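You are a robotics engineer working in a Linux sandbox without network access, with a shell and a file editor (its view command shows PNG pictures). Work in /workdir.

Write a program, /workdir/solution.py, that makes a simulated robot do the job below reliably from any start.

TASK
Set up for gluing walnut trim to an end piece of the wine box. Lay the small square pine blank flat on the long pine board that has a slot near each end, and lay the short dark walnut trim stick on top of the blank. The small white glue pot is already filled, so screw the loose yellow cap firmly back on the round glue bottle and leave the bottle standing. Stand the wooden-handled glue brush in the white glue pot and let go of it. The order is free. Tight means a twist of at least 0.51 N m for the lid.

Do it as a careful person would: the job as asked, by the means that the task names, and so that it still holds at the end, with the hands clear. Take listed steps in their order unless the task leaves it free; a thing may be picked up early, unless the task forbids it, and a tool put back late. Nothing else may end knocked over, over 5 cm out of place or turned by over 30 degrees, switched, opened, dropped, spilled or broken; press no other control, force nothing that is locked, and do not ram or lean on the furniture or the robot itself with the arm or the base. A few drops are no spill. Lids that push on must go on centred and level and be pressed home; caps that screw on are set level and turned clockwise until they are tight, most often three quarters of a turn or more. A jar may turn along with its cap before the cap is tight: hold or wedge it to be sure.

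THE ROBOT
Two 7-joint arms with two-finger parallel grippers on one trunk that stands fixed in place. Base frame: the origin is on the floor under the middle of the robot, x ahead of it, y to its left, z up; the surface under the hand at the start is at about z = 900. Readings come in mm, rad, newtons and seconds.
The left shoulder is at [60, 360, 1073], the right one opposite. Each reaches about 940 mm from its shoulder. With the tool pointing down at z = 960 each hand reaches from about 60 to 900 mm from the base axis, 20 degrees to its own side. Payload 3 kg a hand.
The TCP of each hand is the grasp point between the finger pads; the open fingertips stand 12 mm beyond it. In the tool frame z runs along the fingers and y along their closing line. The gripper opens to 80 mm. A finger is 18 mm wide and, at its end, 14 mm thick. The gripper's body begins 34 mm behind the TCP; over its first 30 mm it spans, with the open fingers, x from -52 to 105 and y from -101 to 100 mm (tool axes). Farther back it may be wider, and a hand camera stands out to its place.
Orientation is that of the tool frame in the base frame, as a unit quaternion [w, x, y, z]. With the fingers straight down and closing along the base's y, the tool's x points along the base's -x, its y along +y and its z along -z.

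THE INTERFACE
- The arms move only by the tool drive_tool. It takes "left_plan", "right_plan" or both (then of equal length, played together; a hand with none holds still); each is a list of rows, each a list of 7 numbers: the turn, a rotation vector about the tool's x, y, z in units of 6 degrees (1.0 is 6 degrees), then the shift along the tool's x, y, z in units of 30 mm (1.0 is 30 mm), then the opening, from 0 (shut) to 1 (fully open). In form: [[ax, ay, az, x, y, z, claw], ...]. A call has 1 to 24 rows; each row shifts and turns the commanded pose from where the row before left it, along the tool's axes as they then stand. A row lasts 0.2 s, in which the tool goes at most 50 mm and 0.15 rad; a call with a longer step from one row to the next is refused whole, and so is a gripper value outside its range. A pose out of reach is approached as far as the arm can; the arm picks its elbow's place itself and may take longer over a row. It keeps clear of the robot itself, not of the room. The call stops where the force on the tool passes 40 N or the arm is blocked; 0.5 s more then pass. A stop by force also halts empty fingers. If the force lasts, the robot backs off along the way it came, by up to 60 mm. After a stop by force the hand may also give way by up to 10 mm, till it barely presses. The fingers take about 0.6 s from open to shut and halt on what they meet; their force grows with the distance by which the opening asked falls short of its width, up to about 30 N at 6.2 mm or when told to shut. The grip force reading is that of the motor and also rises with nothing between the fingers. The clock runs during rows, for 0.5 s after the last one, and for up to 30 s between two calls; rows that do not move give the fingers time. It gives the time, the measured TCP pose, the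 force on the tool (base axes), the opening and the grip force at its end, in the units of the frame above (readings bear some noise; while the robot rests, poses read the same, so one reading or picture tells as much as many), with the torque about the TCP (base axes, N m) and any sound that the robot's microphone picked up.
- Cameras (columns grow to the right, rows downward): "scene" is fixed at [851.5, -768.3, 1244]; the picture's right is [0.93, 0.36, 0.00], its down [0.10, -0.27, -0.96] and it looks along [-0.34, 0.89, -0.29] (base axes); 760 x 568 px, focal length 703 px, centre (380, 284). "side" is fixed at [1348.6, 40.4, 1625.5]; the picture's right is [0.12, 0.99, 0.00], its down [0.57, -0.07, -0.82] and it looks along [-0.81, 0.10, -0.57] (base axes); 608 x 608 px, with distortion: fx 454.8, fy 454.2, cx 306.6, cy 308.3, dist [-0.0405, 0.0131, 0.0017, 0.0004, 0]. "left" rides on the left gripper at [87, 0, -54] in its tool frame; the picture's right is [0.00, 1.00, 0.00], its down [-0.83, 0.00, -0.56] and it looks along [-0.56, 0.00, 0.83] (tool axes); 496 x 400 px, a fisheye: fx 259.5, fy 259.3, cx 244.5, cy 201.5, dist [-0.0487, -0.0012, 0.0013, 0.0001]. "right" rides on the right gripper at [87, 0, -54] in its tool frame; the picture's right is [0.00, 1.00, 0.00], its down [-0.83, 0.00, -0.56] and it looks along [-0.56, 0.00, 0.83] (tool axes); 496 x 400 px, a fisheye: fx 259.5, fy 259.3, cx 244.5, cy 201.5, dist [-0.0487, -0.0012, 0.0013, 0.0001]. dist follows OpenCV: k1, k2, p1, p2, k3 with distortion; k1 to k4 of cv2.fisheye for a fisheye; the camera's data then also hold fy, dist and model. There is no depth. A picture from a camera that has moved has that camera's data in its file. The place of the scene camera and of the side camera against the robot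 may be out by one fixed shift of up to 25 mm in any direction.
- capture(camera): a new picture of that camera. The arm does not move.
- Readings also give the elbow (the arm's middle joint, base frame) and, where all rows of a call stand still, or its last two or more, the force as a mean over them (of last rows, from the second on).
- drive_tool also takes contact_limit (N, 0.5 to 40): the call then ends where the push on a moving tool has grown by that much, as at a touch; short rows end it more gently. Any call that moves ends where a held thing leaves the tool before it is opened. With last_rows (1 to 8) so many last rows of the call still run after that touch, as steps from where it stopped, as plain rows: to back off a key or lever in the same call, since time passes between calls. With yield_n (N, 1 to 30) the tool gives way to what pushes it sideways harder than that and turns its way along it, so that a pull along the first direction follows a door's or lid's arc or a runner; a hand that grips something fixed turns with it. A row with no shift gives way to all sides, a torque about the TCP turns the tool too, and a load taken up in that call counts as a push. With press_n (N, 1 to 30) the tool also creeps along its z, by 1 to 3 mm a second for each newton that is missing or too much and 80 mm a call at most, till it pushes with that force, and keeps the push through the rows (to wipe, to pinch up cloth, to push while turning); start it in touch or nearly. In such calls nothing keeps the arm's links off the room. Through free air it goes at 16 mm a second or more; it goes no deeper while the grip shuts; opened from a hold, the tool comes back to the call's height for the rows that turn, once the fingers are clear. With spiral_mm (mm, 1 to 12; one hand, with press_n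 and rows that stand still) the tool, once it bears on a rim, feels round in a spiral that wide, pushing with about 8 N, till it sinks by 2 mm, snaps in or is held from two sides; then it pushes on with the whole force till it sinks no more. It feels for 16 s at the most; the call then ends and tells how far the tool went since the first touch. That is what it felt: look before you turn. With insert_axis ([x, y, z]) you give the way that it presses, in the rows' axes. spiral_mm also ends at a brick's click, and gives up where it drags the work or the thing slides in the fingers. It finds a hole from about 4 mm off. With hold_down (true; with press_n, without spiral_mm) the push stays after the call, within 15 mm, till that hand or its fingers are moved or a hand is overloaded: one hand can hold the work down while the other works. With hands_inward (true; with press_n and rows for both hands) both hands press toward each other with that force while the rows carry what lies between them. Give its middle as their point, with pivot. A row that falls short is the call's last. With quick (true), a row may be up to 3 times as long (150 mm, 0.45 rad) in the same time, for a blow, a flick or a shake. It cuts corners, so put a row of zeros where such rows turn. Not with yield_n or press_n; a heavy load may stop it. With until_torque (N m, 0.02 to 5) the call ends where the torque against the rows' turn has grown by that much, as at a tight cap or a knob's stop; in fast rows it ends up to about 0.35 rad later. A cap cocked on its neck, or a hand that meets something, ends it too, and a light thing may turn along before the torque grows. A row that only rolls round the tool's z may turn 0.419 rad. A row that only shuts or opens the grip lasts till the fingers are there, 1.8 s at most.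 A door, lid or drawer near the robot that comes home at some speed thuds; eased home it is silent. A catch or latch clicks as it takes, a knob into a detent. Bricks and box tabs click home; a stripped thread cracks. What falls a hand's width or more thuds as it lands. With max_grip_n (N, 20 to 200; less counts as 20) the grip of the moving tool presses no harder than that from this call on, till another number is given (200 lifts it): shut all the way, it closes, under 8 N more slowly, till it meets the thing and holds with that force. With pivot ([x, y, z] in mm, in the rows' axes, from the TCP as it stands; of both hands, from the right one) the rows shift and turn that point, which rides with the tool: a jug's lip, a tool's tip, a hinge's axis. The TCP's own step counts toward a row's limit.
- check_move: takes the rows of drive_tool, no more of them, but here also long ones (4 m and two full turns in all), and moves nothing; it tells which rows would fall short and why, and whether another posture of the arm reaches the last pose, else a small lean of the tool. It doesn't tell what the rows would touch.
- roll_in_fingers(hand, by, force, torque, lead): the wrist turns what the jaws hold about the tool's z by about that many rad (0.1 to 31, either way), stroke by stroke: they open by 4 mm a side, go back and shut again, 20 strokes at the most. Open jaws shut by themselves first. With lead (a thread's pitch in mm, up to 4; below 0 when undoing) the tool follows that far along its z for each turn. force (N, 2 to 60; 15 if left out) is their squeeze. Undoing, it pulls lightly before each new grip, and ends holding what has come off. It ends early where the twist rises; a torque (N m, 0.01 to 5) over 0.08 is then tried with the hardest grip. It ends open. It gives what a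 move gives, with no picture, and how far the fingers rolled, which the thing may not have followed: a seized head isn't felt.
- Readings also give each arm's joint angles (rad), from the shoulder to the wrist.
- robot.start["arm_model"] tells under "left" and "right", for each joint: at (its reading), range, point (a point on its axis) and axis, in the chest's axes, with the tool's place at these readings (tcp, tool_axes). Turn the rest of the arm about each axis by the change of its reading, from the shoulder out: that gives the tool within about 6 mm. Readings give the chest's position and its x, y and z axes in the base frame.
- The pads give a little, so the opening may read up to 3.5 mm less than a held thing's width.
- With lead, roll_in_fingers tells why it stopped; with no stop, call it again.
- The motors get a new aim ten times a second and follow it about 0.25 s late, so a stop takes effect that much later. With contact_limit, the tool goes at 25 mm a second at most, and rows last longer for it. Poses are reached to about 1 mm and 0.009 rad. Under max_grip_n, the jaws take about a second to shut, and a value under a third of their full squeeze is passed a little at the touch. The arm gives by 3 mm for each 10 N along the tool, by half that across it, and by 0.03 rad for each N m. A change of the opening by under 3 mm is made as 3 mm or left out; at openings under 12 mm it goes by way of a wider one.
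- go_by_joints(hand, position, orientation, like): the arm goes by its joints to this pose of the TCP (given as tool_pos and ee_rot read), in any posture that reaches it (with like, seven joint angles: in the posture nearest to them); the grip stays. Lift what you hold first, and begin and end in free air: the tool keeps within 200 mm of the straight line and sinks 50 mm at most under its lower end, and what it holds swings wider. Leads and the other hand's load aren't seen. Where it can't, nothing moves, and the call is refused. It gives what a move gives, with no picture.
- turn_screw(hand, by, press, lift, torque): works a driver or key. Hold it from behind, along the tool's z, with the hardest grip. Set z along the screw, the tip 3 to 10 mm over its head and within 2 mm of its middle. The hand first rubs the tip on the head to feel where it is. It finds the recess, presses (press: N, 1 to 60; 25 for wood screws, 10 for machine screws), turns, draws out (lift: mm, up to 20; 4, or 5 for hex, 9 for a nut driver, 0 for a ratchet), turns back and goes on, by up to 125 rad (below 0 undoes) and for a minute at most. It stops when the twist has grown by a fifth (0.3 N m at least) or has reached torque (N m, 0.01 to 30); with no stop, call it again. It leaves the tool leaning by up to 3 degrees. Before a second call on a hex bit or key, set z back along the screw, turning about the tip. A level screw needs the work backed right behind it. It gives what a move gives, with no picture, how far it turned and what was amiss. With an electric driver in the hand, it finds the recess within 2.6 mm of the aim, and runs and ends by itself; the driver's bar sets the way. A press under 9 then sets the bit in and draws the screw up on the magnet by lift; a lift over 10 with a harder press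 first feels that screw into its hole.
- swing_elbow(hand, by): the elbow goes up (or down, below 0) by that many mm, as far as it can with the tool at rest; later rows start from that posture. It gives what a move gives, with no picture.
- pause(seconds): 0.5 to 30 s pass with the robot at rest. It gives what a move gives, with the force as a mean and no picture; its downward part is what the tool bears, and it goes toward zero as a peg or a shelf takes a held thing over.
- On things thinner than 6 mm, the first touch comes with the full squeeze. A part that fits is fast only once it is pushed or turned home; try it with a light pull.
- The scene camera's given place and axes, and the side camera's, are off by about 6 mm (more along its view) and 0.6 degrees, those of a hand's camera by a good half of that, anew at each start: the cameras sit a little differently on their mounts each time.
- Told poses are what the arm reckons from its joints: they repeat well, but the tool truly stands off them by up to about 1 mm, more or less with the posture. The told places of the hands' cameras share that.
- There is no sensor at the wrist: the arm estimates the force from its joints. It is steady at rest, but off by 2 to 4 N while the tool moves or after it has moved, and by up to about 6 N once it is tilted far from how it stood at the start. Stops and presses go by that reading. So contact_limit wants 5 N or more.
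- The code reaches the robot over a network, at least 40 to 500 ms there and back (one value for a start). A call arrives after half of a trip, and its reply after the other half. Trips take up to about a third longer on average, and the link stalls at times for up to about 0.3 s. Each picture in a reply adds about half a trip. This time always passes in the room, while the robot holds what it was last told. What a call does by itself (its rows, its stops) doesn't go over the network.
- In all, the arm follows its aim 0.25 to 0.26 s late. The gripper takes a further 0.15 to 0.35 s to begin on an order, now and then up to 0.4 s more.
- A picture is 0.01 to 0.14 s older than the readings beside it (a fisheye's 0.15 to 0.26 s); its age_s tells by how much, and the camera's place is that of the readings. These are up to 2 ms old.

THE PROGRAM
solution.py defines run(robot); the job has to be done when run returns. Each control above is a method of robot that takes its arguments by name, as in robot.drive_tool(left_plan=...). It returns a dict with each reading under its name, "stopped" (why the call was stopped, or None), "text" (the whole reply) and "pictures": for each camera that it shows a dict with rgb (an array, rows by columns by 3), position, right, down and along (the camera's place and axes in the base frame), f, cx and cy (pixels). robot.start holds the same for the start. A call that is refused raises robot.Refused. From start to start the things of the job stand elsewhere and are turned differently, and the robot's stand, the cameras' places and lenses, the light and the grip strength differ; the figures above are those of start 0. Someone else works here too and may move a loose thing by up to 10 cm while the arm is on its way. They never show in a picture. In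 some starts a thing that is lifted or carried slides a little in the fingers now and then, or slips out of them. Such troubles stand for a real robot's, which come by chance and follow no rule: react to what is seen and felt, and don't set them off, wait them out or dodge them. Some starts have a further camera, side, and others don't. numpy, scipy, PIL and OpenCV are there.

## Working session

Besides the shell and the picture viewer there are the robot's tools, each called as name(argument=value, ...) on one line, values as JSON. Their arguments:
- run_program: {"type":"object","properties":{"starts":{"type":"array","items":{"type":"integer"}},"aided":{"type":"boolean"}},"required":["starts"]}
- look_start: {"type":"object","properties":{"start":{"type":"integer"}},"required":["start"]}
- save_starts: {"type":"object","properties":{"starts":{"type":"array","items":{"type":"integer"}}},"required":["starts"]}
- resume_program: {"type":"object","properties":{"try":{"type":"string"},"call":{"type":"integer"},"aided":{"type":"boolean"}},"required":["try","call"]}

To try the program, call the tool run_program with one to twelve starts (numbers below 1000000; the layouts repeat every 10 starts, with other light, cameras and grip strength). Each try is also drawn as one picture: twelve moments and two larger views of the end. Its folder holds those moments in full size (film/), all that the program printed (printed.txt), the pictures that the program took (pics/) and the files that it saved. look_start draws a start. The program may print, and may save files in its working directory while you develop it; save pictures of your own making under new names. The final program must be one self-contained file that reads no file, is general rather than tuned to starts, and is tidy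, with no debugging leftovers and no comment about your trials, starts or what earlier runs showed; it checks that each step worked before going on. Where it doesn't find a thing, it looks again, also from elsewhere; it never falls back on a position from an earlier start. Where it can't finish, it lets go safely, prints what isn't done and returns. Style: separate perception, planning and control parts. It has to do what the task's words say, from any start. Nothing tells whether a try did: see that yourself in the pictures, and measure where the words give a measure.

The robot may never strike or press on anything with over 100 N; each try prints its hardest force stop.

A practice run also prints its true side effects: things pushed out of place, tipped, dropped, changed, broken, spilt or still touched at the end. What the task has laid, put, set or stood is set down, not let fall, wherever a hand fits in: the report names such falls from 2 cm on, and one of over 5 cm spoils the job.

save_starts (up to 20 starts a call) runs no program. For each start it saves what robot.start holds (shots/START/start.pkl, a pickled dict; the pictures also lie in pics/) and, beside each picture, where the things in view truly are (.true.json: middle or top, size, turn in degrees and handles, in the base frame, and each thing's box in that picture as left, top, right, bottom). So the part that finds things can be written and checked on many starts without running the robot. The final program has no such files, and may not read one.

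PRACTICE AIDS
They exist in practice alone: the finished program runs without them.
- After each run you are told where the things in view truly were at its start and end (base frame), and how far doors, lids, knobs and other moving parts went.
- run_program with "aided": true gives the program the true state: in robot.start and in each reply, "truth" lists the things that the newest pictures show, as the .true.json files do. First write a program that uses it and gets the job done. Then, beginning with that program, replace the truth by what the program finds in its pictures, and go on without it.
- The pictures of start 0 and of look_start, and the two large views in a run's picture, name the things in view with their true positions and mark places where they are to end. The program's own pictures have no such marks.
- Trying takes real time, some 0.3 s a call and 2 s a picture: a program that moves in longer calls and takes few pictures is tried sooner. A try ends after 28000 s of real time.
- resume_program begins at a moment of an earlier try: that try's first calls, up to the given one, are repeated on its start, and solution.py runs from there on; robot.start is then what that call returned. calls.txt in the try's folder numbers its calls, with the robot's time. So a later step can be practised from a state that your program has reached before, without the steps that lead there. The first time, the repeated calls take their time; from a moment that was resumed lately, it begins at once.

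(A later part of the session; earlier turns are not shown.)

```bash
cd /workdir/dev; cat p4_body.py p5_plan.py
```

```text
# ---------------------------------------------------------------- planning: the robot's body

def box_skin(low, high, spacing):
    """Points all over the faces of a box."""
    ticks = [np.linspace(a, b, int(np.ceil((b - a) / spacing)) + 1) for a, b in zip(low, high)]
    points = np.array(list(itertools.product(*ticks)))
    return points[((points == low) | (points == high)).any(1)]


def with_radius(points, radius):
    return np.column_stack([points, np.full(len(points), float(radius))])


PALM = with_radius(np.vstack([
    box_skin([-20, -100, -50], [20, 100, -34], 22), box_skin([-30, -100, -100], [30, 100, -62], 30),
    box_skin([-52, -20, -82], [-32, 20, -46], 22), box_skin([80, -13, -76], [106, 13, -44], 16),
    box_skin([-22, -88, -150], [22, 88, -120], 45), np.linspace([30, 0, -90], [80, 0, -62], 4)]), 2)
FINGER = np.vstack([box_skin([-9, 0, -8], [9, 14, 12], 10), corners([-10, 8, -30], [10, 26, -20])])
SLACK = 0.15


def hand_balls(opening):
    """The gripper as balls (x, y, z, radius) in the tool frame."""
    finger = FINGER + [0, opening / 2, 0]
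    return np.vstack([PALM, with_radius(finger, 0), with_radius(finger * [1, -1, 1], 0)])


def angle_about(axis, start, end):
    """The turn about an axis that brings one direction nearest to another."""
    return np.arctan2(np.cross(start, end) @ axis, (start * end).sum(-1) - (start @ axis) * (end @ axis))


def two_turns(outer, inner, start, end, side):
    """The turns about two crossed axes that bring one direction to another; `side` picks one of the two pairs."""
    kept = (end @ outer)[..., None] * outer + (start @ inner)[..., None] * inner
    spare = (start ** 2).sum(-1) - (kept ** 2).sum(-1)
    middle = kept + (side * np.sqrt(np.where(spare > 0, spare, np.nan)))[..., None] * np.cross(outer, inner)
    return angle_about(outer, middle, end), angle_about(inner, start, middle)


class Arm:
    """Kinematics of one arm, for many postures at once, and its links as balls."""

    def __init__(self, model, chest):
        self.at = np.array(model["at"])
        self.low, self.high = np.array(model["range"]).T
        self.points = chest.carry(model["point"])
        self.axes = np.array([chest.R @ unit(axis) for axis in model["axis"]])
        self.tool = chest @ Pose(np.array(model["tcp"]), Rotation.from_matrix(np.array(model["tool_axes"]).T).as_matrix())
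        self.skews = np.array([np.cross(np.eye(3), axis) for axis in self.axes])
        self.shoulder = self.points[0]
        self.links, self.balls = self.link_balls()

    def link_balls(self):
        shoulder, _, upper, elbow, wrist, _, flange = self.points
        _, pitch, _, bend, twist, flex, _ = self.axes
        fore = twist * np.sign(twist @ (wrist - elbow))
        flex = flex * -np.sign(shoulder[1])
        back = -self.tool.R[:, 2]
        rods = [(0, shoulder - 330 * UP, shoulder - 120 * UP, 78),
                (1, shoulder - 65 * pitch, shoulder + 65 * pitch, 68),
                (2, shoulder, upper, 66),
                (3, elbow - 55 * bend, elbow + 55 * bend, 62),
                (4, wrist - 370 * fore, wrist - 240 * fore, 62),
                (5, wrist - 220 * fore + 40 * flex, wrist - 130 * fore + 85 * flex, 45),
                (5, wrist - 130 * fore + 85 * flex, wrist + 75 * flex, 50),
                (6, wrist - 10 * flex, wrist + 20 * flex, 54),
                (6, flange + 35 * back, flange + 150 * back, 52)]
        links, balls = [], []
        for link, start, end, radius in rods:
            count = int(np.ceil(np.linalg.norm(end - start) / 45)) + 1
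            links += [link] * count
            balls.append(with_radius(np.linspace(start, end, count), radius))
        return np.array(links), np.vstack(balls)

    def spin(self, joint, angles):
        skew, angles = self.skews[joint], angles[:, None, None]
        return np.eye(3) + np.sin(angles) * skew + (1 - np.cos(angles)) * (skew @ skew)

    def frames(self, postures):
        """How each link has turned and shifted since the model's posture."""
        turns = np.tile(np.eye(3), (len(postures), 8, 1, 1))
        shifts = np.zeros((len(postures), 8, 3))
        for i, point in enumerate(self.points):
            turns[:, i + 1] = turns[:, i] @ self.spin(i, postures[:, i] - self.at[i])
            shifts[:, i + 1] = shifts[:, i] + (turns[:, i] - turns[:, i + 1]) @ point
        return turns, shifts

    def tools(self, turns, shifts):
        return turns[:, 7] @ self.tool.p + shifts[:, 7], turns[:, 7] @ self.tool.R

    def pose(self, posture):
        p, R = self.tools(*self.frames(posture[None]))
        return Pose(p[0], R[0])

    def link_centres(self, turns, shifts):
        return np.einsum("nkij,kj->nki", turns[:, self.links], self.balls[:, :3]) + shifts[:, self.links]

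    def slack(self, postures):
        """How far the joints are from their stops."""
        return np.minimum(postures - self.low, self.high - postures).min(-1)

    def postures(self, pose):
        """Postures that give a pose, in closed form, for settings of the last joint all over its range."""
        shoulder, _, _, elbow, wrist, _, flange = self.points
        settings = np.arange(self.low[6], self.high[6], 0.1) - self.at[6]
        roll, wrist_side, shoulder_side = np.array(list(itertools.product(settings, (1, -1), (1, -1)))).T
        whole = pose @ self.tool.inverse()
        sixth = whole.R @ self.spin(6, -roll)
        reach = whole.carry(flange) + sixth @ (wrist - flange) - shoulder
        fore, upper = wrist - elbow, shoulder - elbow
        cosine = (fore @ fore + upper @ upper - (reach ** 2).sum(1)) / (2 * np.linalg.norm(fore) * np.linalg.norm(upper))
        folded = angle_about(self.axes[3], fore, upper)
        bend = folded - np.sign(folded) * np.arccos(np.where(np.abs(cosine) < 1, cosine, np.nan))
        twist, flex = two_turns(*self.axes[4:6], -np.einsum("nji,nj->ni", sixth, reach), self.spin(3, -bend) @ upper - fore, wrist_side)
        third = sixth @ self.spin(5, -flex) @ self.spin(4, -twist) @ self.spin(3, -bend)
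        slew, lift = two_turns(*self.axes[:2], self.axes[2], third @ self.axes[2], shoulder_side)
        swivel = angle_about(self.axes[2], self.axes[3], self.spin(1, -lift) @ self.spin(0, -slew) @ third @ self.axes[3])
        middle = (self.low + self.high) / 2
        postures = middle + wrap(self.at + np.column_stack([slew, lift, swivel, bend, twist, flex, roll]) - middle, 2 * np.pi)
        return postures[self.slack(postures) > SLACK]

    def solve(self, places, axes, postures, rounds):
        """Follows the tool to nearby poses with the least joint motion, as the robot does; also gives the error left."""
        for left in range(rounds, -1, -1):
            turns, shifts = self.frames(postures)
            p, R = self.tools(turns, shifts)
            twist = np.cross(R, axes, axis=1).sum(2) / 2
            error = np.hstack([(places - p) / 300, twist])
            if not left:
                return postures, 300 * np.linalg.norm(error, axis=1)
            spins = np.einsum("nkij,kj->nki", turns[:, :7], self.axes)
            levers = p[:, None] - np.einsum("nkij,kj->nki", turns[:, :7], self.points) - shifts[:, :7]
            jacobian = np.concatenate([np.cross(spins, levers) / 300, spins], 2)
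            normal = jacobian.transpose(0, 2, 1) @ jacobian + 0.002 * np.eye(6)
            step = (jacobian @ np.linalg.solve(normal, error[..., None]))[..., 0]
            step *= np.minimum(1, 0.4 / (np.abs(step).max(1, keepdims=True) + 1e-9))
            postures = np.clip(postures + step, self.low + 0.04, self.high - 0.04)


STAND = with_radius(np.linspace([-190, 0, 760], [-190, 0, 1600], 21), 45)
# ---------------------------------------------------------------- planning: free space and motions

HAND_HULL = np.array([[0, 62, -68, 48], [0, -62, -68, 48], [-8, 0, -68, 52], [90, 0, -60, 26],
                      [0, 34, -10, 30], [0, -34, -10, 30]], float)
NO_LOAD = np.zeros((0, 4))
ROOMY, LEEWAY = 30.0, 3.0
KEY_STOPS = ("grip", "touch", "set", "end", "wound")


class Space:
    """Distances to the bench, to its clutter and to the things of the job."""

    def __init__(self, bench=None, things=()):
        self.bench, self.things = bench, dict(things)
        if bench is not None:
            cells = bench.grid.points(BENCH)
            along = bench.front.local(cells)[..., 1]
            ends = along[bench.bare].min() + 10, along[bench.bare].max() - 10
            self.clutter = np.where((bench.depth(cells) > 25) & (along > ends[0]) & (along < ends[1]), bench.heights, BENCH)
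            for thing in self.things.values():
                self.clutter[thing.distance(cells + UP * (thing.foot[2] - BENCH)) < 25] = BENCH
            self.clutter = ndimage.grey_opening(self.clutter * (self.clutter > BENCH + 6), 3)
            parts, _ = ndimage.label(self.clutter)
            self.clutter = ndimage.grey_dilation(self.clutter * (np.bincount(parts.ravel())[parts] > 20), 3) + 3
            levels = np.arange(BENCH + 5, TALLEST + 60, 10.0)
            self.field = ndimage.distance_transform_edt(self.clutter[..., None] < levels, (5, 5, 10)).astype(np.float32)

    @contextmanager
    def supposing(self, **things):
        """Lets plans be tried as if things stood elsewhere, or were gone."""
        known = self.things
        self.things = {name: thing for name, thing in (known | things).items() if thing is not None}
        try:
            yield
        finally:
            self.things = known

    def to_bench(self, points):
        if self.bench is None:
            return points[..., 2] - TALLEST + ROOMY
        above, before = points[..., 2] - BENCH, -self.bench.depth(points)
        outside = np.hypot(np.maximum(above, 0), np.maximum(before, 0))
        return np.minimum(outside + np.minimum(np.maximum(above, before), 0), points[..., 2] - 745)

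    def to_clutter(self, points):
        if self.bench is None:
            return np.full(points.shape[:-1], np.inf)
        index = np.moveaxis(self.bench.grid.index(points), -1, 0)
        level = (points[..., 2] - BENCH - 5) / 10
        above = np.maximum(level - self.field.shape[2] + 1, 0) * 10
        return ndimage.map_coordinates(self.field, [*index, level], order=1, mode="nearest") - 5 + above

    def room(self, points, radii, touching=()):
        """The least gap between balls and anything that stands on the bench."""
        gaps = self.to_clutter(points)
        for name, thing in self.things.items():
            if name not in touching:
                gaps = np.minimum(gaps, thing.distance(points))
        return (gaps - radii).min(-1)


@dataclass(frozen=True)
class Balls:
    """An obstacle of rows (x, y, z, radius)."""
    rows: np.ndarray

    def distance(self, points):
        return (np.linalg.norm(points[..., None, :] - self.rows[:, :3], axis=-1) - self.rows[:, 3]).min(-1)


@dataclass(frozen=True)
class Stop:
    """A pose that the tool goes to in a straight line, with this opening, this load and these contacts allowed."""
    pose: Pose
    opening: float = 80.0
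    touching: tuple = ()
    load: np.ndarray = field(default_factory=lambda: NO_LOAD)


@dataclass(frozen=True)
class Plan:
    """One way of doing a step. `draft` gives its named stops from the things' places as then known, or None.

    `detours` are further arguments for the draft, each with its cost, that change only the way between the key stops."""
    hand: str
    draft: partial
    cost: float = 0.0
    detours: tuple = ()
    stops: dict = None
    postures: dict = None

    def __getitem__(self, name):
        return self.stops[name].pose


def placed(balls, places, axes):
    return balls[:, :3] @ axes.transpose(0, 2, 1) + places[:, None]


def stacked(poses):
    return np.array([pose.p for pose in poses]), np.array([pose.R for pose in poses])


class Planner:
    """Tries plans against the arms' reach and the space, and finds routes between postures."""

    def __init__(self, arms):
        self.arms, self.space = arms, Space()
        self.random = np.random.default_rng(0)

    def body(self, hand, posture):
        """The whole arm as balls."""
        arm = self.arms[hand]
        frames = arm.frames(posture[None])
        centres = np.vstack([arm.link_centres(*frames)[0], placed(HAND_HULL, *arm.tools(*frames))[0]])
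        return np.column_stack([centres, np.concatenate([arm.balls[:, 3], HAND_HULL[:, 3]])])

    def tool_room(self, places, axes, stop):
        """For each pose, the gap of the hand and its load to the things, and the hand's gap to the bench."""
        hand = hand_balls(stop.opening)
        balls = np.vstack([hand, stop.load])
        points = placed(balls, places, axes)
        to_bench = (self.space.to_bench(points[:, :len(hand)]) - hand[:, 3]).min(1)
        return self.space.room(points, balls[:, 3], stop.touching), to_bench

    def arm_room(self, hand, postures, others):
        """For each posture, the arm's spare gap to the space, to its own base and to the balls `others`."""
        arm = self.arms[hand]
        frames = arm.frames(postures)
        centres, radii = arm.link_centres(*frames), arm.balls[:, 3]
        upper, lower, wrist = arm.links >= 2, arm.links >= 3, arm.links >= 5
        room = np.minimum(self.space.room(centres[:, upper], radii[upper]),
                          (self.space.to_bench(centres[:, lower]) - radii[lower]).min(1))
        hull = placed(HAND_HULL, *arm.tools(*frames))

        def apart(mine, theirs, their_radii):
            points = np.hstack([centres[:, mine], hull])
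            gaps = np.linalg.norm(points[:, :, None] - theirs[..., None, :, :], axis=-1) - their_radii
            return (gaps.min(2) - np.concatenate([radii[mine], HAND_HULL[:, 3]])).min(1)

        others = np.vstack([others, STAND])
        own = apart(wrist, centres[:, ~lower], radii[~lower])
        return np.minimum(room - 12, np.minimum(apart(lower, others[:, :3], others[:, 3]), own) - 22)

    def trace(self, plan, leeway):
        """The plan's poses, the index of each stop among them and the hand's least gap; None if it collides."""
        stops = list(plan.stops.values())
        poses, marks, least = [], [], np.inf
        for before, stop in zip([None] + stops, stops):
            leg = before.pose.line_to(stop.pose, 30, 12) if before else [stop.pose]
            room, to_bench = self.tool_room(*stacked(poses[-1:] + leg), stop)
            if min(room.min(), to_bench.min()) < -leeway:
                return None
            poses, least = poses + leg, min(least, room.min())
            marks.append(len(poses) - 1)
        return poses, marks, least

    def follow(self, hand, traced, posture, others, anew):
        """The traced plans that the arm can follow, each with its best postures."""
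        arm, leeway = self.arms[hand], 0.0 if anew else LEEWAY
        length = max(len(poses) for _, poses, *_ in traced)
        tracks = [stacked(poses + poses[-1:] * (length - len(poses))) for _, poses, *_ in traced]
        places, axes = (np.array(part) for part in zip(*tracks))
        seeds = [arm.postures(poses[0]) if anew else posture[None] for _, poses, *_ in traced]
        seeds = [each[np.argsort(-arm.slack(each))[:24]] for each in seeds]
        owner = np.repeat(np.arange(len(traced)), [len(each) for each in seeds])
        ways = np.vstack(seeds)[:, None]
        rooms = np.array([least for *_, least in traced])[owner]
        for step in range(length):
            now, error = arm.solve(places[owner, step], axes[owner, step], ways[:, -1], 3)
            good = (error < 3) & (arm.slack(now) > SLACK - leeway / 40) & (np.abs(now - ways[:, -1]).max(1) < 0.6)
            owner, rooms, ways = owner[good], rooms[good], np.hstack([ways, now[:, None]])[good]
            if len(owner) and (step % 2 == 0 or step == length - 1):
                rooms = np.minimum(rooms, self.arm_room(hand, ways[:, -1], others) + 3 * leeway)
                owner, rooms, ways = (each[rooms > -leeway] for each in (owner, rooms, ways))
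        costs = (0.25 * np.abs(ways[:, 1] - posture).max(1) + 0.15 * np.abs(ways[:, 1, 2])
                 + 5 * np.maximum(0.4 - arm.slack(ways[:, 1:]).min(1), 0) + 3 * np.maximum(1 - rooms / ROOMY, 0) ** 2)
        plans = []
        for index in np.unique(owner):
            plan, _, marks, _ = traced[index]
            best = np.flatnonzero(owner == index)[costs[owner == index].argmin()]
            plans.append(replace(plan, cost=plan.cost + costs[best], postures=dict(zip(plan.stops, ways[best, 1:][marks]))))
        return plans

    def attains(self, hand, stop, others):
        """Whether any posture puts the tool at a stop without a collision."""
        postures = self.arms[hand].postures(stop.pose)
        return (len(postures) > 0 and np.min(self.tool_room(*stacked([stop.pose]), stop)) >= 0
                and self.arm_room(hand, postures, others).max() > 0)

    def promising(self, plans, bodies):
        """Yields drafted plans, the cheapest first, leaving out those with a key stop that cannot be attained."""
        known, order = {}, itertools.count()

        def attained(hand, stop):
            key = hand, stop.opening, stop.pose.p.round().tobytes(), stop.pose.R.round(2).tobytes()
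            if key not in known:
                known[key] = self.attains(hand, stop, bodies[other(hand)])
            return known[key]

        queue = sorted((plan.cost, next(order), plan) for plan in plans)
        while queue:
            plan = heapq.heappop(queue)[2]
            stops = plan.draft()
            if stops and all(attained(plan.hand, stops[name]) for name in KEY_STOPS if name in stops):
                for arguments, cost in plan.detours:
                    detour = Plan(plan.hand, partial(plan.draft, *arguments), plan.cost + cost)
                    heapq.heappush(queue, (detour.cost, next(order), detour))
                yield replace(plan, stops=stops)

    def feasible(self, plans, postures, bodies):
        """Yields the plans that work from some posture, the better ones first."""
        traces = ((plan, self.trace(plan, 0.0)) for plan in itertools.islice(self.promising(plans, bodies), 1200))
        traced = itertools.islice(((plan, *trace) for plan, trace in traces if trace), 400)
        good = []
        while batch := list(itertools.islice(traced, 25)):
            for hand in HANDS:
                own = [entry for entry in batch if entry[0].hand == hand]
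                good += self.follow(hand, own, postures[hand], bodies[other(hand)], True) if own else []
            good.sort(key=lambda plan: plan.cost)
            while good and good[0].cost < batch[-1][0].cost + 2.2:
                yield good.pop(0)
        yield from good

    def passable(self, hand, stops, posture, others):
        """Whether the arm can go through these stops from its posture; under way, it gets some leeway."""
        plan = Plan(hand, None, stops=stops)
        trace = self.trace(plan, LEEWAY)
        return bool(trace and self.follow(hand, [(plan, *trace)], posture, others, False))

    def route(self, hand, start, goal, stop, others):
        """Postures to pass on the way from start to goal, keeping well clear of everything."""
        arm = self.arms[hand]

        def gaps(postures):
            room, to_bench = self.tool_room(*arm.tools(*arm.frames(postures)), replace(stop, touching=()))
            return np.minimum(np.minimum(room, to_bench), self.arm_room(hand, postures, others) + 12)

        ends = gaps(np.array([start, goal]))

        def clear(a, b):
            line = np.linspace(a, b, int(np.abs(b - a).max() / 0.09) + 2)
            allowed = [gap - 3 + 60 * np.abs(line - end).max(1) for gap, end in zip(ends, (start, goal))]
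            return (gaps(line) > np.minimum(np.minimum(*allowed), ROOMY + 10)).all()

        if clear(start, goal):
            return [goal]
        vias = self.random.normal(start + self.random.random((300, 1)) * (goal - start), [0.4, 0.3, 0.4, 0.3, 0.9, 0.4, 1.0])
        vias = np.clip(vias - [0, 0.25, 0, 0, 0, 0, 0], arm.low + SLACK, arm.high - SLACK)
        vias = sorted(vias[gaps(vias) > 2 * ROOMY], key=lambda via: np.linalg.norm(via - start) + np.linalg.norm(via - goal))
        outward, inward = [], []
        for via in vias[:80]:
            out, back = clear(start, via), clear(via, goal)
            if out and back:
                return [via, goal]
            outward, inward = outward + [via] * int(out), inward + [via] * int(back)
        for first, second in itertools.product(outward[:10], inward[:10]):
            if clear(first, second):
                return [first, second, goal]
        return None
```

```bash
cd /workdir/dev; cat p6_ways.py p7_rig.py
```

```text
# ---------------------------------------------------------------- planning: the ways of doing each step

ENTRY = 1160.0
CAP_GRIP, CAP_SEAT = 17.0, 154.5
STROKE = 110.0
OVERHANG, BITE = 27.0, 18.0
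SIDEWAYS = np.array([0.0, 1.0, 0.0])


def eye_over(point, yaw, tilt=0.0, distance=0.0):
    """The tool's pose whose camera looks at a point from a distance, `tilt` away from straight down towards `yaw`."""
    pose = Pose.down(np.zeros(3), yaw, 34 - tilt)
    camera = pose @ CAMERA
    return pose.shifted(point - camera.p - camera.R[:, 2] * distance)


def pitched(point, yaw, pitch):
    """A frame whose x points towards `yaw` and dips by `pitch`."""
    return Pose(np.asarray(point, float), turn(UP, yaw) @ turn(SIDEWAYS, pitch))


def load_of(thing, tool):
    """A thing as points in the frame of the tool that holds it."""
    length, width, height = thing.size
    if thing.name in ROUND:
        skin = [heading(angle) * length / 2 + UP * z for angle in range(0, 360, 30)
                for z in np.linspace(0, height, int(height / 25) + 2)]
    else:
        skin = box_skin([-length / 2, -width / 2, 0], [length / 2, width / 2, height], 20)
    return with_radius(tool.local(thing.frame.carry(skin)), 0)


@dataclass(frozen=True)
class Grip:
    """How the fingers come down on a thing, in the thing's frame."""
    yaw: float
    lean: float
    opening: float
    along: float = 0.0
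    cost: float = 0.0

    def pose(self, thing):
        lowest = 1.5 + 12 * np.cos(np.radians(self.lean)) + 9 * abs(np.sin(np.radians(self.lean)))
        height = {"cap": CAP_GRIP, "bottle": 161.0, "capped bottle": 166.0}.get(thing.name, lowest)
        return Pose.down(thing.frame.carry([self.along, 0, height]), thing.yaw + self.yaw, self.lean)


def grips(name, leans=(0, -18, 18, -30, 30)):
    if name in ROUND:
        return [Grip(yaw, lean, 60, 0, abs(lean) / 25) for yaw in range(0, 360, 30) for lean in leans]
    return [Grip(yaw, lean, WIDTHS[name] + play, along, abs(lean) / 25 + abs(along) / 25 + (22 - play) / 20)
            for yaw in (0, 180) for lean in leans for play in (22, 11) for along in (0, -25, 25)]


BRUSH_GRIPS = [Grip(yaw, lean, WIDTHS["brush"] + play, along, cost + (22 - play) / 20 + abs(along + 50) / 30)
               for yaw, lean, cost in ((180, 10, 0), (0, -10, 0), (180, 0, 0), (0, 0, 0), (180, 20, 0.6), (0, -20, 0.6), (180, 30, 1.5))
               for play in (22, 11) for along in (-50, -66, -25)]
LOW_CARRY = 14.0


def carries(weight=1.0):
    """Higher and wider ways to carry a thing: ((rise, bulge), cost)."""
    return tuple(((rise, bulge), weight * ((rise - LOW_CARRY) / 100 + abs(bulge) / 200))
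                 for rise, bulge in ((50, 0), (LOW_CARRY, 130), (LOW_CARRY, -130), (110, 0), (50, 180), (50, -180), (190, 0)))


def midway(start, end, bulge, height):
    across = np.cross(UP, end - start)
    return at_height((start + end) / 2 + bulge * across / (np.linalg.norm(across) + 1e-6), height)


class Ways:
    """Lists the plans for each step; the planner picks among them."""

    def __init__(self, planner):
        self.planner = planner

    @property
    def things(self):
        return self.planner.space.things

    def entry(self, hand, pose, height=ENTRY):
        """A stop in free air over a pose, drawn in towards the shoulder if it is far out."""
        outward = at_height(pose.p - self.planner.arms[hand].shoulder, 0)
        inward = unit(outward) * max(0, np.linalg.norm(outward) - 620) * 0.5
        return Stop(Pose(at_height(pose.p - inward, max(height, pose.p[2] + 20)), pose.R))

    @staticmethod
    def surveys(hand, eye, yaw):
        return [Plan(hand, partial(dict, eye=Stop(eye_over(eye, yaw + swing, tilt))), abs(swing) / 60 + tilt / 30)
                for swing in range(-135, 181, 45) for tilt in (0, 15)]

    @staticmethod
    def looks(point, yaw):
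        """Ways to look at a point from free air, best towards `yaw`."""
        return [Plan(hand, partial(dict, eye=Stop(eye_over(point, yaw + swing, tilt, 330 / np.cos(np.radians(tilt))))),
                     abs(swing) / 40 + abs(tilt - 22) / 25)
                for hand in HANDS for swing in range(-150, 181, 30) for tilt in (22, 8, 36)]

    def dips(self, hand, point, yaw):
        """Ways to bring the hand low over a point for a picture."""
        poses = {(swing, height): Pose.down(point + UP * height, yaw + swing) for swing in range(-60, 61, 30) for height in (100, 170)}
        return [Plan(hand, partial(dict, entry=self.entry(hand, pose), low=Stop(pose)), abs(swing) / 60 + height / 100)
                for (swing, height), pose in poses.items()]

    def picking(self, hand, name, grip):
        pose = grip.pose(self.things[name])
        hover = pose.backed(75).shifted(-pose.R[:, 0] * (45 if name in ROUND else 0))
        return {"entry": self.entry(hand, hover), "hover": Stop(hover),
                "above": Stop(pose.backed(30), grip.opening, (name,)), "grip": Stop(pose, grip.opening, (name,))}

    def moving(self, hand, name, grip, place, rise=LOW_CARRY, bulge=0):
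        """Picks a thing up and sets it down as `place()` tells."""
        stops = self.picking(hand, name, grip)
        thing, goal, pose = self.things[name], place(), stops["grip"].pose
        in_thing = thing.frame.inverse() @ pose
        held = partial(Stop, opening=WIDTHS[thing.name], touching=(name,), load=load_of(thing, pose))
        height = max(thing.foot[2], goal.foot[2]) + rise
        via = pitched(midway(thing.foot, goal.foot, bulge, height), thing.yaw + wrap(goal.yaw - thing.yaw) / 2, 0)
        down = goal.frame @ in_thing
        resting = (name, *supports(self.things, goal))
        return stops | {"lift": held(pose.raised(height - thing.foot[2]), touching=(name, *supports(self.things, thing))),
                        "via": held(via @ in_thing),
                        "over": held(down.raised(height - goal.foot[2])),
                        "set": held(down, touching=resting),
                        "away": Stop(down.backed(50), grip.opening, resting)}

    def moves(self, name, places):
        """Ways to bring a thing to one of the places, each given as (function, cost)."""
        return [Plan(hand, partial(self.moving, hand, name, grip, place), grip.cost + cost, carries(3 if name == "bottle" else 1))
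                for hand in HANDS for grip in grips(name) for place, cost in places]

    def spare_places(self, name):
        """Roomy places on the bench for a thing that has to be moved first, in turn handy for both arms and for each."""
        space, thing = self.planner.space, self.things[name]
        spots = space.bench.grid.points(BENCH + 8)[::4, ::4][space.bench.bare[::4, ::4]]
        with space.supposing(**{name: None}):
            room = np.minimum(space.room(spots[:, None], 0), space.bench.depth(spots) + 20) - thing.size[0] / 2
            from_bottle = self.things["bottle"].distance(spots) if "bottle" in self.things else np.inf
        costs = (np.maximum(70 - room, 0) / 40 + np.maximum(170 - from_bottle, 0) / 40
                 + np.linalg.norm(spots - thing.foot, axis=1) / 400)
        costs[(room < 20) | (space.bench.depth(spots) < 55)] = np.inf
        left, right = (np.maximum(np.abs(np.linalg.norm((spots - arm.shoulder)[:, :2], axis=1) - 520) - 100, 0) / 80
                       for arm in self.planner.arms.values())
        for reach in [left + right, left, right] * 5:
            best = (costs + reach).argmin()
            if costs[best] + reach[best] < 6:
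                costs[np.linalg.norm(spots - spots[best], axis=1) < 110] = np.inf
                yield replace(thing, foot=at_height(spots[best], BENCH))

    def trim_layings(self):
        def on_blank(yaw):
            return Thing("trim", self.things["blank"].top, self.things["blank"].yaw + yaw)

        swing = self.things["blank"].yaw - self.things["trim"].yaw
        return self.moves("trim", [(partial(on_blank, yaw), abs(wrap(swing + yaw)) / 200 + yaw % 90 / 100)
                                   for yaw in range(0, 360, 45)])

    def standing(self, hand, grip, facing, rise=LOW_CARRY, bulge=0):
        """Picks the brush up by its handle and stands it on its bristles, its upper side towards `facing`."""
        stops = self.picking(hand, "brush", grip)
        brush, pot, pose = self.things["brush"], self.things["pot"], stops["grip"].pose
        tip = brush.frame @ Pose(brush.size * [0.5, 0, 0.5], np.eye(3))
        in_tip = tip.inverse() @ pose
        held = partial(Stop, opening=WIDTHS["brush"], touching=("brush",), load=load_of(brush, pose))
        near = pot.top + UP * 18 + heading(facing) * 70
        start, swing = tip.p + UP * (rise + 10), wrap(facing - brush.yaw)
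        via = midway(start, near, bulge, max(start[2], near[2] - 15))
        down = pitched(pot.foot + UP * POT_FLOOR, facing, 90) @ in_tip
        return stops | {"lift": held(pose.raised(rise + 10), touching=("brush", *supports(self.things, brush))),
                        "turning": held(pitched((start + via) / 2, brush.yaw + swing / 2, 15) @ in_tip),
                        "turned": held(pitched(via, facing, 45) @ in_tip),
                        "tipped": held(pitched((via + near) / 2, facing, 80) @ in_tip),
                        "near": held(pitched(near, facing, 90) @ in_tip),
                        "over": held(down.raised(near[2] - pot.foot[2] - POT_FLOOR)),
                        "set": held(down, touching=("brush", "pot")),
                        "away": Stop(down.backed(60), 44, ("brush",))}

    def brush_standings(self):
        outward = {hand: bearing(self.things["pot"].foot - self.planner.arms[hand].shoulder) for hand in HANDS}
        return [Plan(hand, partial(self.standing, hand, grip, facing),
                     grip.cost + abs(wrap(facing - self.things["brush"].yaw)) / 300, carries())
                for hand in HANDS for grip in BRUSH_GRIPS for facing in range(0, 360, 20) if abs(wrap(facing - outward[hand])) > 50]

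    def holding(self, hand, yaw, height):
        """Takes the bottle round its body from the side, the camera uppermost."""
        pose = Pose.facing(self.things["bottle"].foot + UP * height, heading(yaw), UP).backed(3)
        hover = pose.backed(60).raised(190 - height)
        return {"entry": self.entry(hand, hover.backed(20), 1200), "hover": Stop(hover),
                "front": Stop(pose.backed(45), 80, ("bottle",)), "grip": Stop(pose, 80, ("bottle",))}

    def bottle_holdings(self, hands):
        return [Plan(hand, partial(self.holding, hand, yaw, height), (height - 78) / 20)
                for hand in hands for yaw in range(0, 360, 15) for height in (78, 87)]

    def seating(self, yaw, load=NO_LOAD):
        """Seats the cap with the tool towards `yaw` and gives it one stroke."""
        seat = Pose.down(self.things["bottle"].foot + UP * (CAP_SEAT + CAP_GRIP), yaw)
        close = partial(Stop, opening=WIDTHS["cap"], touching=("cap", "bottle", "holder"))
        return {"near": Stop(seat.raised(52).shifted(-seat.R[:, 0] * 50), WIDTHS["cap"], ("cap",), load),
                "over": close(seat.raised(24)), "seat": close(seat), "wound": close(seat.swung(UP, -STROKE))}

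    def regripping(self, hand, yaw):
        """Comes to a cap that sits on the neck already."""
        stops = self.seating(yaw)
        hover = stops.pop("near").pose
        return {"entry": self.entry(hand, hover), "hover": Stop(hover)} | stops

    def regrips(self, hand):
        return [Plan(hand, partial(self.regripping, hand, yaw)) for yaw in range(0, 360, 45)]

    def capping(self, hand, grip, yaw):
        stops = self.picking(hand, "cap", grip)
        cap, pose = self.things["cap"], stops["grip"].pose
        seating = self.seating(yaw, load_of(cap, pose))
        lifted = replace(seating["near"], pose=Pose(at_height(pose.p, seating["near"].pose.p[2]), pose.R))
        return stops | {"lift": replace(lifted, touching=("cap", *supports(self.things, cap)))} | seating

    def cappings(self, hand):
        return [Plan(hand, partial(self.capping, hand, grip, grip.yaw + swing), abs(swing) / 150)
                for grip in grips("cap", (0,)) for swing in range(-135, 136, 45)]

    def dragging(self, hand, goal, yaw, bulge=0):
        """Slides the blank to a place with two fingertips pressed on it."""
        blank = self.things["blank"]
        inward = self.planner.space.bench.front.R[:, 0]
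        end = Pose.down(goal.top + UP * 12 + inward * 7, yaw)
        in_blank = goal.frame.inverse() @ end
        start = blank.frame @ in_blank
        via = pitched(midway(blank.foot, goal.foot, 0, blank.foot[2]) + inward * bulge,
                      blank.yaw + wrap(goal.yaw - blank.yaw) / 2, 0)
        pressed = partial(Stop, opening=44, touching=("blank",) + supports(self.things, goal), load=load_of(blank, start))
        return {"entry": self.entry(hand, start.raised(100)), "hover": Stop(start.raised(100)),
                "above": Stop(start.raised(25), 44), "touch": pressed(start), "via": pressed(via @ in_blank),
                "end": pressed(end), "away": Stop(end.raised(100), 44, ("blank",))}

    def blank_drags(self, goal):
        return [Plan(hand, partial(self.dragging, hand, goal, goal.yaw + yaw), 0.0, (((60,), 0.6), ((130,), 1.3)))
                for hand in HANDS for yaw in range(0, 360, 30)]

    def edge_places(self):
        """Places with the blank jutting over the bench's front edge: (blank, the side that juts out, cost)."""
        blank, front = self.things["blank"], self.planner.space.bench.front
        for shift, skew, side in itertools.product(range(-400, 401, 40), (0, -15, 15, -30, 30), range(4)):
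            yaw = bearing(front.R[:, 0]) + skew
            swing = wrap(yaw - 90 * side - blank.yaw)
            middle = front.carry([-OVERHANG + abs(skew) / 15, front.local(blank.foot)[1] + shift, 0])
            place = Thing("blank", middle + heading(yaw) * blank.size[side % 2] / 2, blank.yaw + swing)
            if abs(swing) <= 55:
                yield place, side, abs(shift) / 200 + abs(swing) / 90 + abs(skew) / 25

    def taking(self, hand, blank, side, roll):
        """Takes the blank by its faces on the side that juts out."""
        inward = heading(blank.yaw + 90 * side)
        middle = (blank.foot + blank.top) / 2
        pose = Pose.facing(middle + inward * (BITE - 12 - blank.size[side % 2] / 2), inward, roll * np.cross(UP, inward))
        if blank.foot[2] > BENCH + 2 or self.planner.space.bench.depth(pose.carry([[-9, 0, 12], [9, 0, 12]])).max() > -2:
            return None
        hover = pose.backed(70).raised(110)
        return {"entry": self.entry(hand, hover, 1200), "hover": Stop(hover),
                "front": Stop(pose.backed(45), 48, ("blank",)), "grip": Stop(pose, 48, ("blank",)),
                "lift": Stop(pose.raised(8), WIDTHS["blank"], ("blank",), load_of(blank, pose))}

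    def edge_takings(self):
        return [Plan(hand, partial(self.taking, hand, place, side, roll), cost)
                for place, side, cost in self.edge_places() for hand in HANDS for roll in (1, -1)]

    def laying(self, hand, side, roll, quarter, rise=LOW_CARRY, bulge=0):
        """Takes the blank, stands its far edge on the board and lets it down on the lower finger."""
        blank, board = self.things["blank"], self.things["board"]
        stops = self.taking(hand, blank, side, roll)
        if stops is None:
            return None
        yaw, length = blank.yaw + 90 * side, blank.size[side % 2]
        edge = pitched(blank.foot + heading(yaw) * length / 2, yaw, 0)
        in_edge = edge.inverse() @ stops["grip"].pose
        facing = board.yaw + 90 * quarter
        rest = board.top + heading(facing) * (length / 2 - 14)
        height = board.top[2] + rise
        carried = {"tipping": (edge.p + UP * 12, yaw, 22), "tipped": (at_height(edge.p, height), yaw, 45),
                   "via": (midway(edge.p, rest, bulge, height), yaw + wrap(facing - yaw) / 2, 45),
                   "over": (at_height(rest, height), facing, 45)}
        stops |= {name: replace(stops["lift"], pose=pitched(*each) @ in_edge) for name, each in carried.items()}
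        down = pitched(rest + UP * 0.5, facing, 42) @ in_edge
        stops["set"] = replace(stops["lift"], pose=down, touching=("blank", "board"))
        slopes = 42 - np.degrees(np.arcsin((80 - WIDTHS["blank"]) / 2 / length)), np.degrees(np.arcsin(22 / length))
        ledge, low_ledge = (pitched(rest, facing, slope).carry([-length, 0, 0]) for slope in slopes)
        steep = down.swung(np.cross(UP, heading(facing)), 20, ledge)
        low = steep.shifted(low_ledge - ledge)
        out = low.shifted(-heading(facing) * 22)
        opened = {"steep": steep, "low": low, "out": out, "away": out.backed(50)}
        return stops | {name: Stop(each, 80, ("blank", "board")) for name, each in opened.items()}

    def blank_layings(self, hands=HANDS, sides=range(4), rolls=(1, -1)):
        blank, board = self.things["blank"], self.things["board"]
        swings = {(side, quarter): abs(wrap(board.yaw + 90 * (quarter - side) - blank.yaw)) for side in sides for quarter in range(4)}
        return [Plan(hand, partial(self.laying, hand, side, roll, quarter), swing / 200, carries(1.5))
                for hand in hands for (side, quarter), swing in swings.items() if swing < 140 for roll in rolls]
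# ---------------------------------------------------------------- control

BRISK, CAREFUL, STEADY, SLOW = 32.0, 22.0, 14.0, 5.0


class Rig:
    """The robot's calls, in terms of poses. Paces are in mm for each row."""

    def __init__(self, robot):
        self.robot, self.readings = robot, dict(robot.start)
        self.claws = {hand: min(1.0, self.width(hand) / 80) for hand in HANDS}
        self.mounts = {hand: Pose(np.zeros(3), np.eye(3)) for hand in HANDS}

    def call(self, control, **arguments):
        try:
            reply = getattr(self.robot, control)(**arguments)
        except self.robot.Refused as refusal:
            raise Trouble(f"{control} was refused: {refusal}") from refusal
        self.readings.update(reply)
        return reply

    def pose(self, hand):
        w, x, y, z = self.readings[hand + "_ee_rot"]
        return Pose(np.array(self.readings[hand + "_tool_pos"], float), Rotation.from_quat([x, y, z, w]).as_matrix())

    def posture(self, hand):
        return np.array(self.readings[hand + "_joint angles"], float)

    def width(self, hand):
        return float(self.readings[hand + "_width"])

    def rows(self, hand, poses):
        rows = []
        for before, after in zip([self.pose(hand)] + poses, poses):
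            step = before.inverse() @ after
            spin = Rotation.from_matrix(step.R).as_rotvec() / np.radians(6)
            rows.append([float(value) for value in (*spin, *step.p / 30, self.claws[hand])])
        return rows

    def drive(self, hand, poses, **options):
        """Runs the tool through closely spaced poses; tells why it was stopped, if it was."""
        rows = self.rows(hand, poses)
        for first in range(0, len(rows), 24):
            stopped = self.call("drive_tool", **{hand + "_plan": rows[first:first + 24]}, **options)["stopped"]
            if stopped:
                return stopped
        return None

    def move(self, hand, goal, pace=BRISK, within=4.0):
        """Goes straight to a pose through free air, and corrects until it is there."""
        for _ in range(4):
            stopped = self.drive(hand, self.pose(hand).line_to(goal, pace, min(8.0, pace / 2)))
            if stopped:
                raise Trouble(f"the {hand} hand was stopped: {stopped}")
            distance, angle = self.pose(hand).gap(goal)
            if distance <= within and angle <= max(within / 2, 0.3):
                return
            pace = min(pace, STEADY)
        if distance > max(within, 2.5) or angle > max(within, 2):
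            raise Trouble(f"the {hand} hand fell short by {distance:.0f} mm and {angle:.0f} degrees")

    def jaws(self, hand, opening, rows=1):
        """Sets the opening (0 grips) and gives the width reached."""
        self.claws[hand] = min(1.0, opening / 80)
        self.drive(hand, [self.pose(hand)] * rows)
        return self.width(hand)

    def swing(self, hand, pose, posture):
        """Goes by the joints to a posture nearby; tells whether the robot agreed to."""
        x, y, z, w = Rotation.from_matrix(pose.R).as_quat().tolist()
        try:
            reply = self.call("go_by_joints", hand=hand, position=pose.p.tolist(), orientation=[w, x, y, z], like=posture.tolist())
        except Trouble:
            return False
        if reply["stopped"]:
            raise Trouble(f"the {hand} arm was stopped: {reply['stopped']}")
        return True

    def press(self, hand, force, rows=6, **options):
        """Creeps along the fingers until they push with this force."""
        return self.drive(hand, [self.pose(hand)] * rows, press_n=force, **options)

    def borne(self, hand):
        """The upward force on the tool at rest."""
        return self.call("pause", seconds=0.6)[hand + "_mean force"][2]

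    def twist(self, hand, count=8):
        """The torque about the vertical on the tool at rest."""
        return float(np.mean([self.call("pause", seconds=0.5)[hand + "_moment"][2] for _ in range(count)]))

    def tighten(self, hand, wanted):
        """Turns clockwise in small steps until the twist, measured at rest, is the one wanted; gives the twist reached."""
        slack, twist = self.twist(hand), 0.0
        for _ in range(4):
            self.drive(hand, [self.pose(hand).swung(UP, -2)])
            twist = max(twist, self.twist(hand) - slack)
            if twist >= wanted:
                break
        return twist

    def touch_down(self, hand, pose, *flights):
        """Lowers what the hand holds through flights of heights over a pose; gives the height at which it is borne, if it is."""
        for first, *heights in flights:
            self.move(hand, pose.raised(first), SLOW, 0.8)
            free = self.borne(hand)
            for height in heights:
                self.drive(hand, self.pose(hand).line_to(pose.raised(height), 2, 1))
                if self.borne(hand) - free > 3:
                    return self.pose(hand).p[2] - pose.p[2]
        return None

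    def ease_open(self, hand):
        """Lets go without a jolt: the pads first only just leave what they hold."""
        width = self.width(hand)
        self.jaws(hand, width + 1.7, 12)
        self.jaws(hand, width + 5, 6)

    def look(self, hand):
        self.call("pause", seconds=0.5)
        return View(hand, self.call("capture", camera=hand)["pictures"][hand], self.width(hand), self.mounts)
```

```bash
cd /workdir/dev; cat p8_worker.py
```

```text
# ---------------------------------------------------------------- the job: moving about and keeping track of things

THINGS = ("board", "bottle", "pot", "cap", "brush", "trim", "blank")


class Mover:
    """Moves the arms along checked ways."""

    def __init__(self, robot):
        self.rig = Rig(robot)
        chest = Pose(np.array(robot.start["chest position"], float), np.array(robot.start["chest axes"], float).T)
        self.arms = {hand: Arm(robot.start["arm_model"][hand], chest) for hand in HANDS}
        self.planner = Planner(self.arms)
        self.ways = Ways(self.planner)
        self.rests = {hand: self.rest_posture(hand) for hand in HANDS}
        self.held = {}
        self.trails = {hand: [] for hand in HANDS}
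        self.openings = {hand: 80.0 for hand in HANDS}

    @property
    def space(self):
        return self.planner.space

    @property
    def things(self):
        return self.space.things

    def rest_posture(self, hand):
        arm = self.arms[hand]
        outward = 50 * np.sign(arm.shoulder[1])
        pose = Pose.down(at_height(arm.shoulder + 380 * heading(outward), 1330), outward)
        return min(arm.postures(pose), key=lambda posture: abs(posture[2]) + abs(posture[4]))

    def body(self, hand):
        return self.planner.body(hand, self.rig.posture(hand))

    def obstacle(self, hand):
        """An arm as it stands in the other's way; a hand that holds something is a thing of its own."""
        return self.body(hand)[:-len(HAND_HULL)] if hand in self.held else self.body(hand)

    def feasible(self, plans, bodies=None):
        """The plans that work, with the other arm at rest unless it holds something or its body is given."""
        usual = {hand: self.obstacle(hand) if hand in self.held else self.planner.body(hand, self.rests[hand]) for hand in HANDS}
        return self.planner.feasible(plans, {hand: self.rig.posture(hand) for hand in HANDS}, usual | (bodies or {}))

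    def best(self, plans, bodies=None):
        return next(self.feasible(plans, bodies), None)

    def passable(self, hand, stops):
        return self.planner.passable(hand, stops, self.rig.posture(hand), self.obstacle(other(hand)))

    def travel(self, hand, goal):
        """Brings the arm to a posture in short hops; tells whether there was a way."""
        arm = self.arms[hand]
        for _ in range(4):
            start = self.rig.posture(hand)
            route = self.planner.route(hand, start, goal, Stop(None, self.rig.width(hand)), self.body(other(hand)))
            if route is None:
                return False
            hops = []
            for a, b in zip([start] + route, route):
                count = int((np.abs(b - a) / [0.7, 0.6, 0.7, 0.7, 1.0, 0.9, 2.0]).max()) + 1
                hops += list(np.linspace(a, b, count + 1)[1:])
            for done, hop in enumerate(hops, 1):
                if not self.rig.swing(hand, arm.pose(hop), hop):
                    if not self.passable(hand, {"here": Stop(self.rig.pose(hand)), "there": Stop(arm.pose(hop))}):
                        return False
                    self.rig.drive(hand, self.rig.pose(hand).line_to(arm.pose(hop), BRISK, 8))
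                if done < len(hops) and np.abs(self.rig.posture(hand) - hop).max() > 0.3:
                    break
            else:
                return self.rig.pose(hand).gap(arm.pose(goal))[0] < 25
        return False

    def rest(self, hand):
        if np.abs(self.rig.posture(hand) - self.rests[hand]).max() > 0.3 and not self.travel(hand, self.rests[hand]):
            raise Trouble(f"the {hand} arm finds no way to its rest")

    def onward(self, plan, after):
        """The rest of a plan from where the arm is and with the things where they are now known to be; None if it fails."""
        stops = plan.draft()
        if stops is None:
            return None
        remaining = dict(itertools.dropwhile(lambda item: item[0] != after, stops.items()))
        remaining[after] = replace(stops[after], pose=self.rig.pose(plan.hand))
        return replace(plan, stops=stops) if self.passable(plan.hand, remaining) else None

    def begin(self, plans):
        """Brings a hand to the first stop of the first plan that it finds a way to and can go on with."""
        for plan in itertools.islice(plans, 8):
            if other(plan.hand) not in self.held:
                self.rest(other(plan.hand))
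            first = next(iter(plan.stops))
            if self.travel(plan.hand, plan.postures[first]) and self.onward(plan, first):
                return plan
        return None

    def go(self, plan, *names, pace=BRISK, within=4.0):
        for name in names:
            self.trails[plan.hand].append(self.rig.pose(plan.hand))
            self.rig.move(plan.hand, plan[name], pace, within)

    def grip(self, hand, name, width):
        self.openings[hand] = self.rig.width(hand)
        reached = self.rig.jaws(hand, 0)
        if not width - 6 < reached < width + 3:
            self.rig.jaws(hand, self.openings[hand])
            raise Trouble(f"the fingers closed to {reached:.0f} mm on the {name}")
        self.held[hand], self.trails[hand] = name, []

    def release(self, hand, opening):
        self.rig.jaws(hand, min(opening, self.rig.width(hand) + 7))
        self.held.pop(hand, None)
        self.rig.jaws(hand, opening)

    def withdraw(self, hand):
        """Backs the hand out and lifts it into free air."""
        pose, opening = self.rig.pose(hand), self.rig.width(hand)
        top = ENTRY + 40 * (1 + pose.R[2, 2])
        if pose.p[2] < top - 25:
            near = tuple(name for name, thing in self.things.items()
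                         if thing.distance(pose.carry(hand_balls(opening)[:, :3])).min() < 4)
            exits = [self.exit_stops(hand, back, top - lower, near) for lower in (0, 30, 60, 90) for back in (30, 0, 70)]
            plan = Plan(hand, None, stops=next((stops for stops in exits if self.passable(hand, stops)), exits[6]))
            self.go(plan, "back", pace=STEADY, within=20)
            self.go(plan, "up", pace=CAREFUL, within=40)
        self.rig.jaws(hand, 80)

    def exit_stops(self, hand, back, height, touching):
        pose = self.rig.pose(hand)
        stop = partial(Stop, opening=self.rig.width(hand), touching=touching)
        return {"here": stop(pose), "back": stop(pose.backed(back)), "up": stop(self.ways.entry(hand, pose.backed(back), height).pose)}


class Watcher(Mover):
    """Finds the things and keeps track of where they are."""

    def __init__(self, robot):
        super().__init__(robot)
        self.missing = set(THINGS)

    def stations(self, shift):
        """Places for survey pictures on a triangular lattice: (hand, eye, yaw)."""
        stations = []
        for row, column in itertools.product(range(-1, 5), range(-6, 7)):
            eye = np.array([50 + 170.0 * row + shift, 200.0 * column + 100 * (row % 2) + shift, SURVEY_HEIGHT])
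            hand = "left" if eye[1] >= 0 else "right"
            outward = (eye - self.arms[hand].shoulder)[:2]
            if 260 < np.linalg.norm(outward) < 770 and (row > 0 or abs(eye[1]) > 500):
                yaw = bearing(outward) + (180 if np.linalg.norm(outward) > 600 else 90 * (column % 3 - 1))
                stations.append((hand, eye, yaw))
        return stations

    def visit(self, stations):
        views = []
        for hand in HANDS:
            left = [station[1:] for station in stations if station[0] == hand]
            while left:
                eye, yaw = left.pop(int(np.argmin([np.linalg.norm(eye - self.rig.pose(hand).p) for eye, _ in left])))
                if self.begin(self.feasible(self.ways.surveys(hand, eye, yaw))):
                    views.append(self.rig.look(hand))
        return views

    @staticmethod
    def overlooks(bench, eye):
        top = bench.grid.points(BENCH)[bench.bare]
        return bench.depth(eye) > -120 and np.linalg.norm((top - eye)[:, :2], axis=1).min() < 220

    def survey(self):
        """Maps the bench outwards from where the hands start, and finds the things on it."""
        starts = [self.rig.pose(hand) for hand in HANDS]
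        for hand, pose in zip(HANDS, starts):
            self.rig.move(hand, Pose(at_height(pose.p, 1300), pose.R), within=15)
        stations, views = self.stations(0), []
        due = [n for n, (_, eye, _) in enumerate(stations) if min(np.linalg.norm((eye - pose.p)[:2]) for pose in starts) < 240]
        visited = set()
        while due:
            views += self.visit([stations[n] for n in due])
            visited.update(due)
            calibrate(views, self.rig.mounts)
            bench = map_bench(views)
            due = [n for n, (_, eye, _) in enumerate(stations) if n not in visited and self.overlooks(bench, eye)]
        self.planner.space = Space(bench)
        calibrate(views + self.low_views(), self.rig.mounts)
        found = {}
        for shift in (None, 60, -60):
            views = views if shift is None else self.sweep(shift)
            for name in (name for name in THINGS if name not in found):
                thing = search(views, name, bench.whole(2.5), found, bench)
                found.update({name: thing} if certain(thing) else {})
            self.missing -= set(found)
            if not self.missing:
                break
        self.planner.space = Space(bench, found)

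    def sweep(self, shift):
        """New survey pictures of the whole bench."""
        return self.visit([station for station in self.stations(shift) if self.overlooks(self.space.bench, station[1])])

    def low_views(self):
        """Close pictures of bare bench from opposite sides, which pin down the cameras' places."""
        bench, views = self.space.bench, []
        inland = ndimage.distance_transform_edt(bench.bare, bench.grid.cell)
        spots = bench.grid.points(BENCH)
        for hand in HANDS:
            outward = (spots - self.arms[hand].shoulder)[..., :2]
            merit = np.minimum(inland, 120) - np.abs(np.linalg.norm(outward, axis=-1) - 560) / 2
            spot = spots[np.unravel_index(np.where(bench.bare, merit, -np.inf).argmax(), merit.shape)]
            for swing in (-90, 90):
                plan = self.begin(self.feasible(self.ways.dips(hand, spot, bearing(spot - self.arms[hand].shoulder) + swing)))
                if plan:
                    self.go(plan, "low")
                    views.append(self.rig.look(hand))
                    self.go(plan, "entry")
        return views

    def others(self, name):
        return {each: self.things[each] for each in THINGS if each in self.things and each != name}

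    def locate(self, views, name, radius):
        """The best match for a thing: where it was, or else within the radius."""
        thing = fit(views, self.things[name])
        if certain(thing):
            return thing
        return search(views, thing.name, Grid.around(self.things[name].foot, radius, 2.5), self.others(name), self.space.bench)

    def views_round(self, point, count=3):
        views = []
        first = bearing(point - self.arms[HANDS[int(point[1] < 0)]].shoulder)
        for n in range(count):
            plan = self.begin(self.feasible(self.ways.looks(point, first + 360 * (n - 1) / count)))
            views += [self.rig.look(plan.hand)] if plan else []
        return views

    def inspect(self, *names):
        """Looks round the first thing's last place, and over the whole bench for any that is not found there."""
        views, everywhere = self.views_round(self.things[names[0]].foot), None
        for name in names:
            thing = self.locate(views, name, 200)
            if not certain(thing):
                everywhere = everywhere or self.sweep(self.planner.random.uniform(-60, 60))
                thing = search(everywhere, thing.name, self.space.bench.whole(2.5), self.others(name), self.space.bench)
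            if not certain(thing):
                raise Trouble(f"the {name} is not to be seen")
            self.things[name] = thing

    def watch(self, hand, exactly=None, roughly=None, load=NO_LOAD):
        """Looks once and notes what has been moved. A named thing must still be where it was, and may be measured anew."""
        view = self.rig.look(hand)
        if len(load):
            view.hide(self.rig.pose(hand).carry(load[:, :3]))
        for name, known in self.others(self.held.get(hand)).items():
            ray, wanted = known.top - view.pose.p, name in (exactly, roughly)
            if known.name not in OUTLINES or not (wanted or np.linalg.norm(ray[:2]) < min(-2.2 * ray[2], 400)):
                continue
            seen = fit([view], known)
            if name == exactly and certain(seen):
                self.things[name] = seen
            if certain(seen) or seen.sighted < (0.3 if wanted else 0.65):
                continue
            elsewhere = self.locate([view], name, 140)
            moved = certain(elsewhere, 0.12) and np.linalg.norm(elsewhere.foot - known.foot) > 7
            if moved:
                self.things[name] = elsewhere
            if wanted and (moved or np.mean(seen.matches) < 0.45):
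                raise Trouble(f"the {name} is not where it was")

    def approach(self, plans, name, measure=True):
        """Brings a hand to the hover stop of a plan, checking by sight on the way that the plan still holds."""
        plan = self.begin(plans)
        if plan is None:
            raise Trouble(f"no way to the {name} was found")
        self.watch(plan.hand)
        plan = self.renewed(plan, "entry")
        self.go(plan, "hover", within=6)
        self.watch(plan.hand, exactly=name if measure else None)
        return self.renewed(plan, "hover")

    def renewed(self, plan, after):
        plan = self.onward(plan, after)
        if plan is None:
            raise Trouble("the way on is blocked")
        return plan
```

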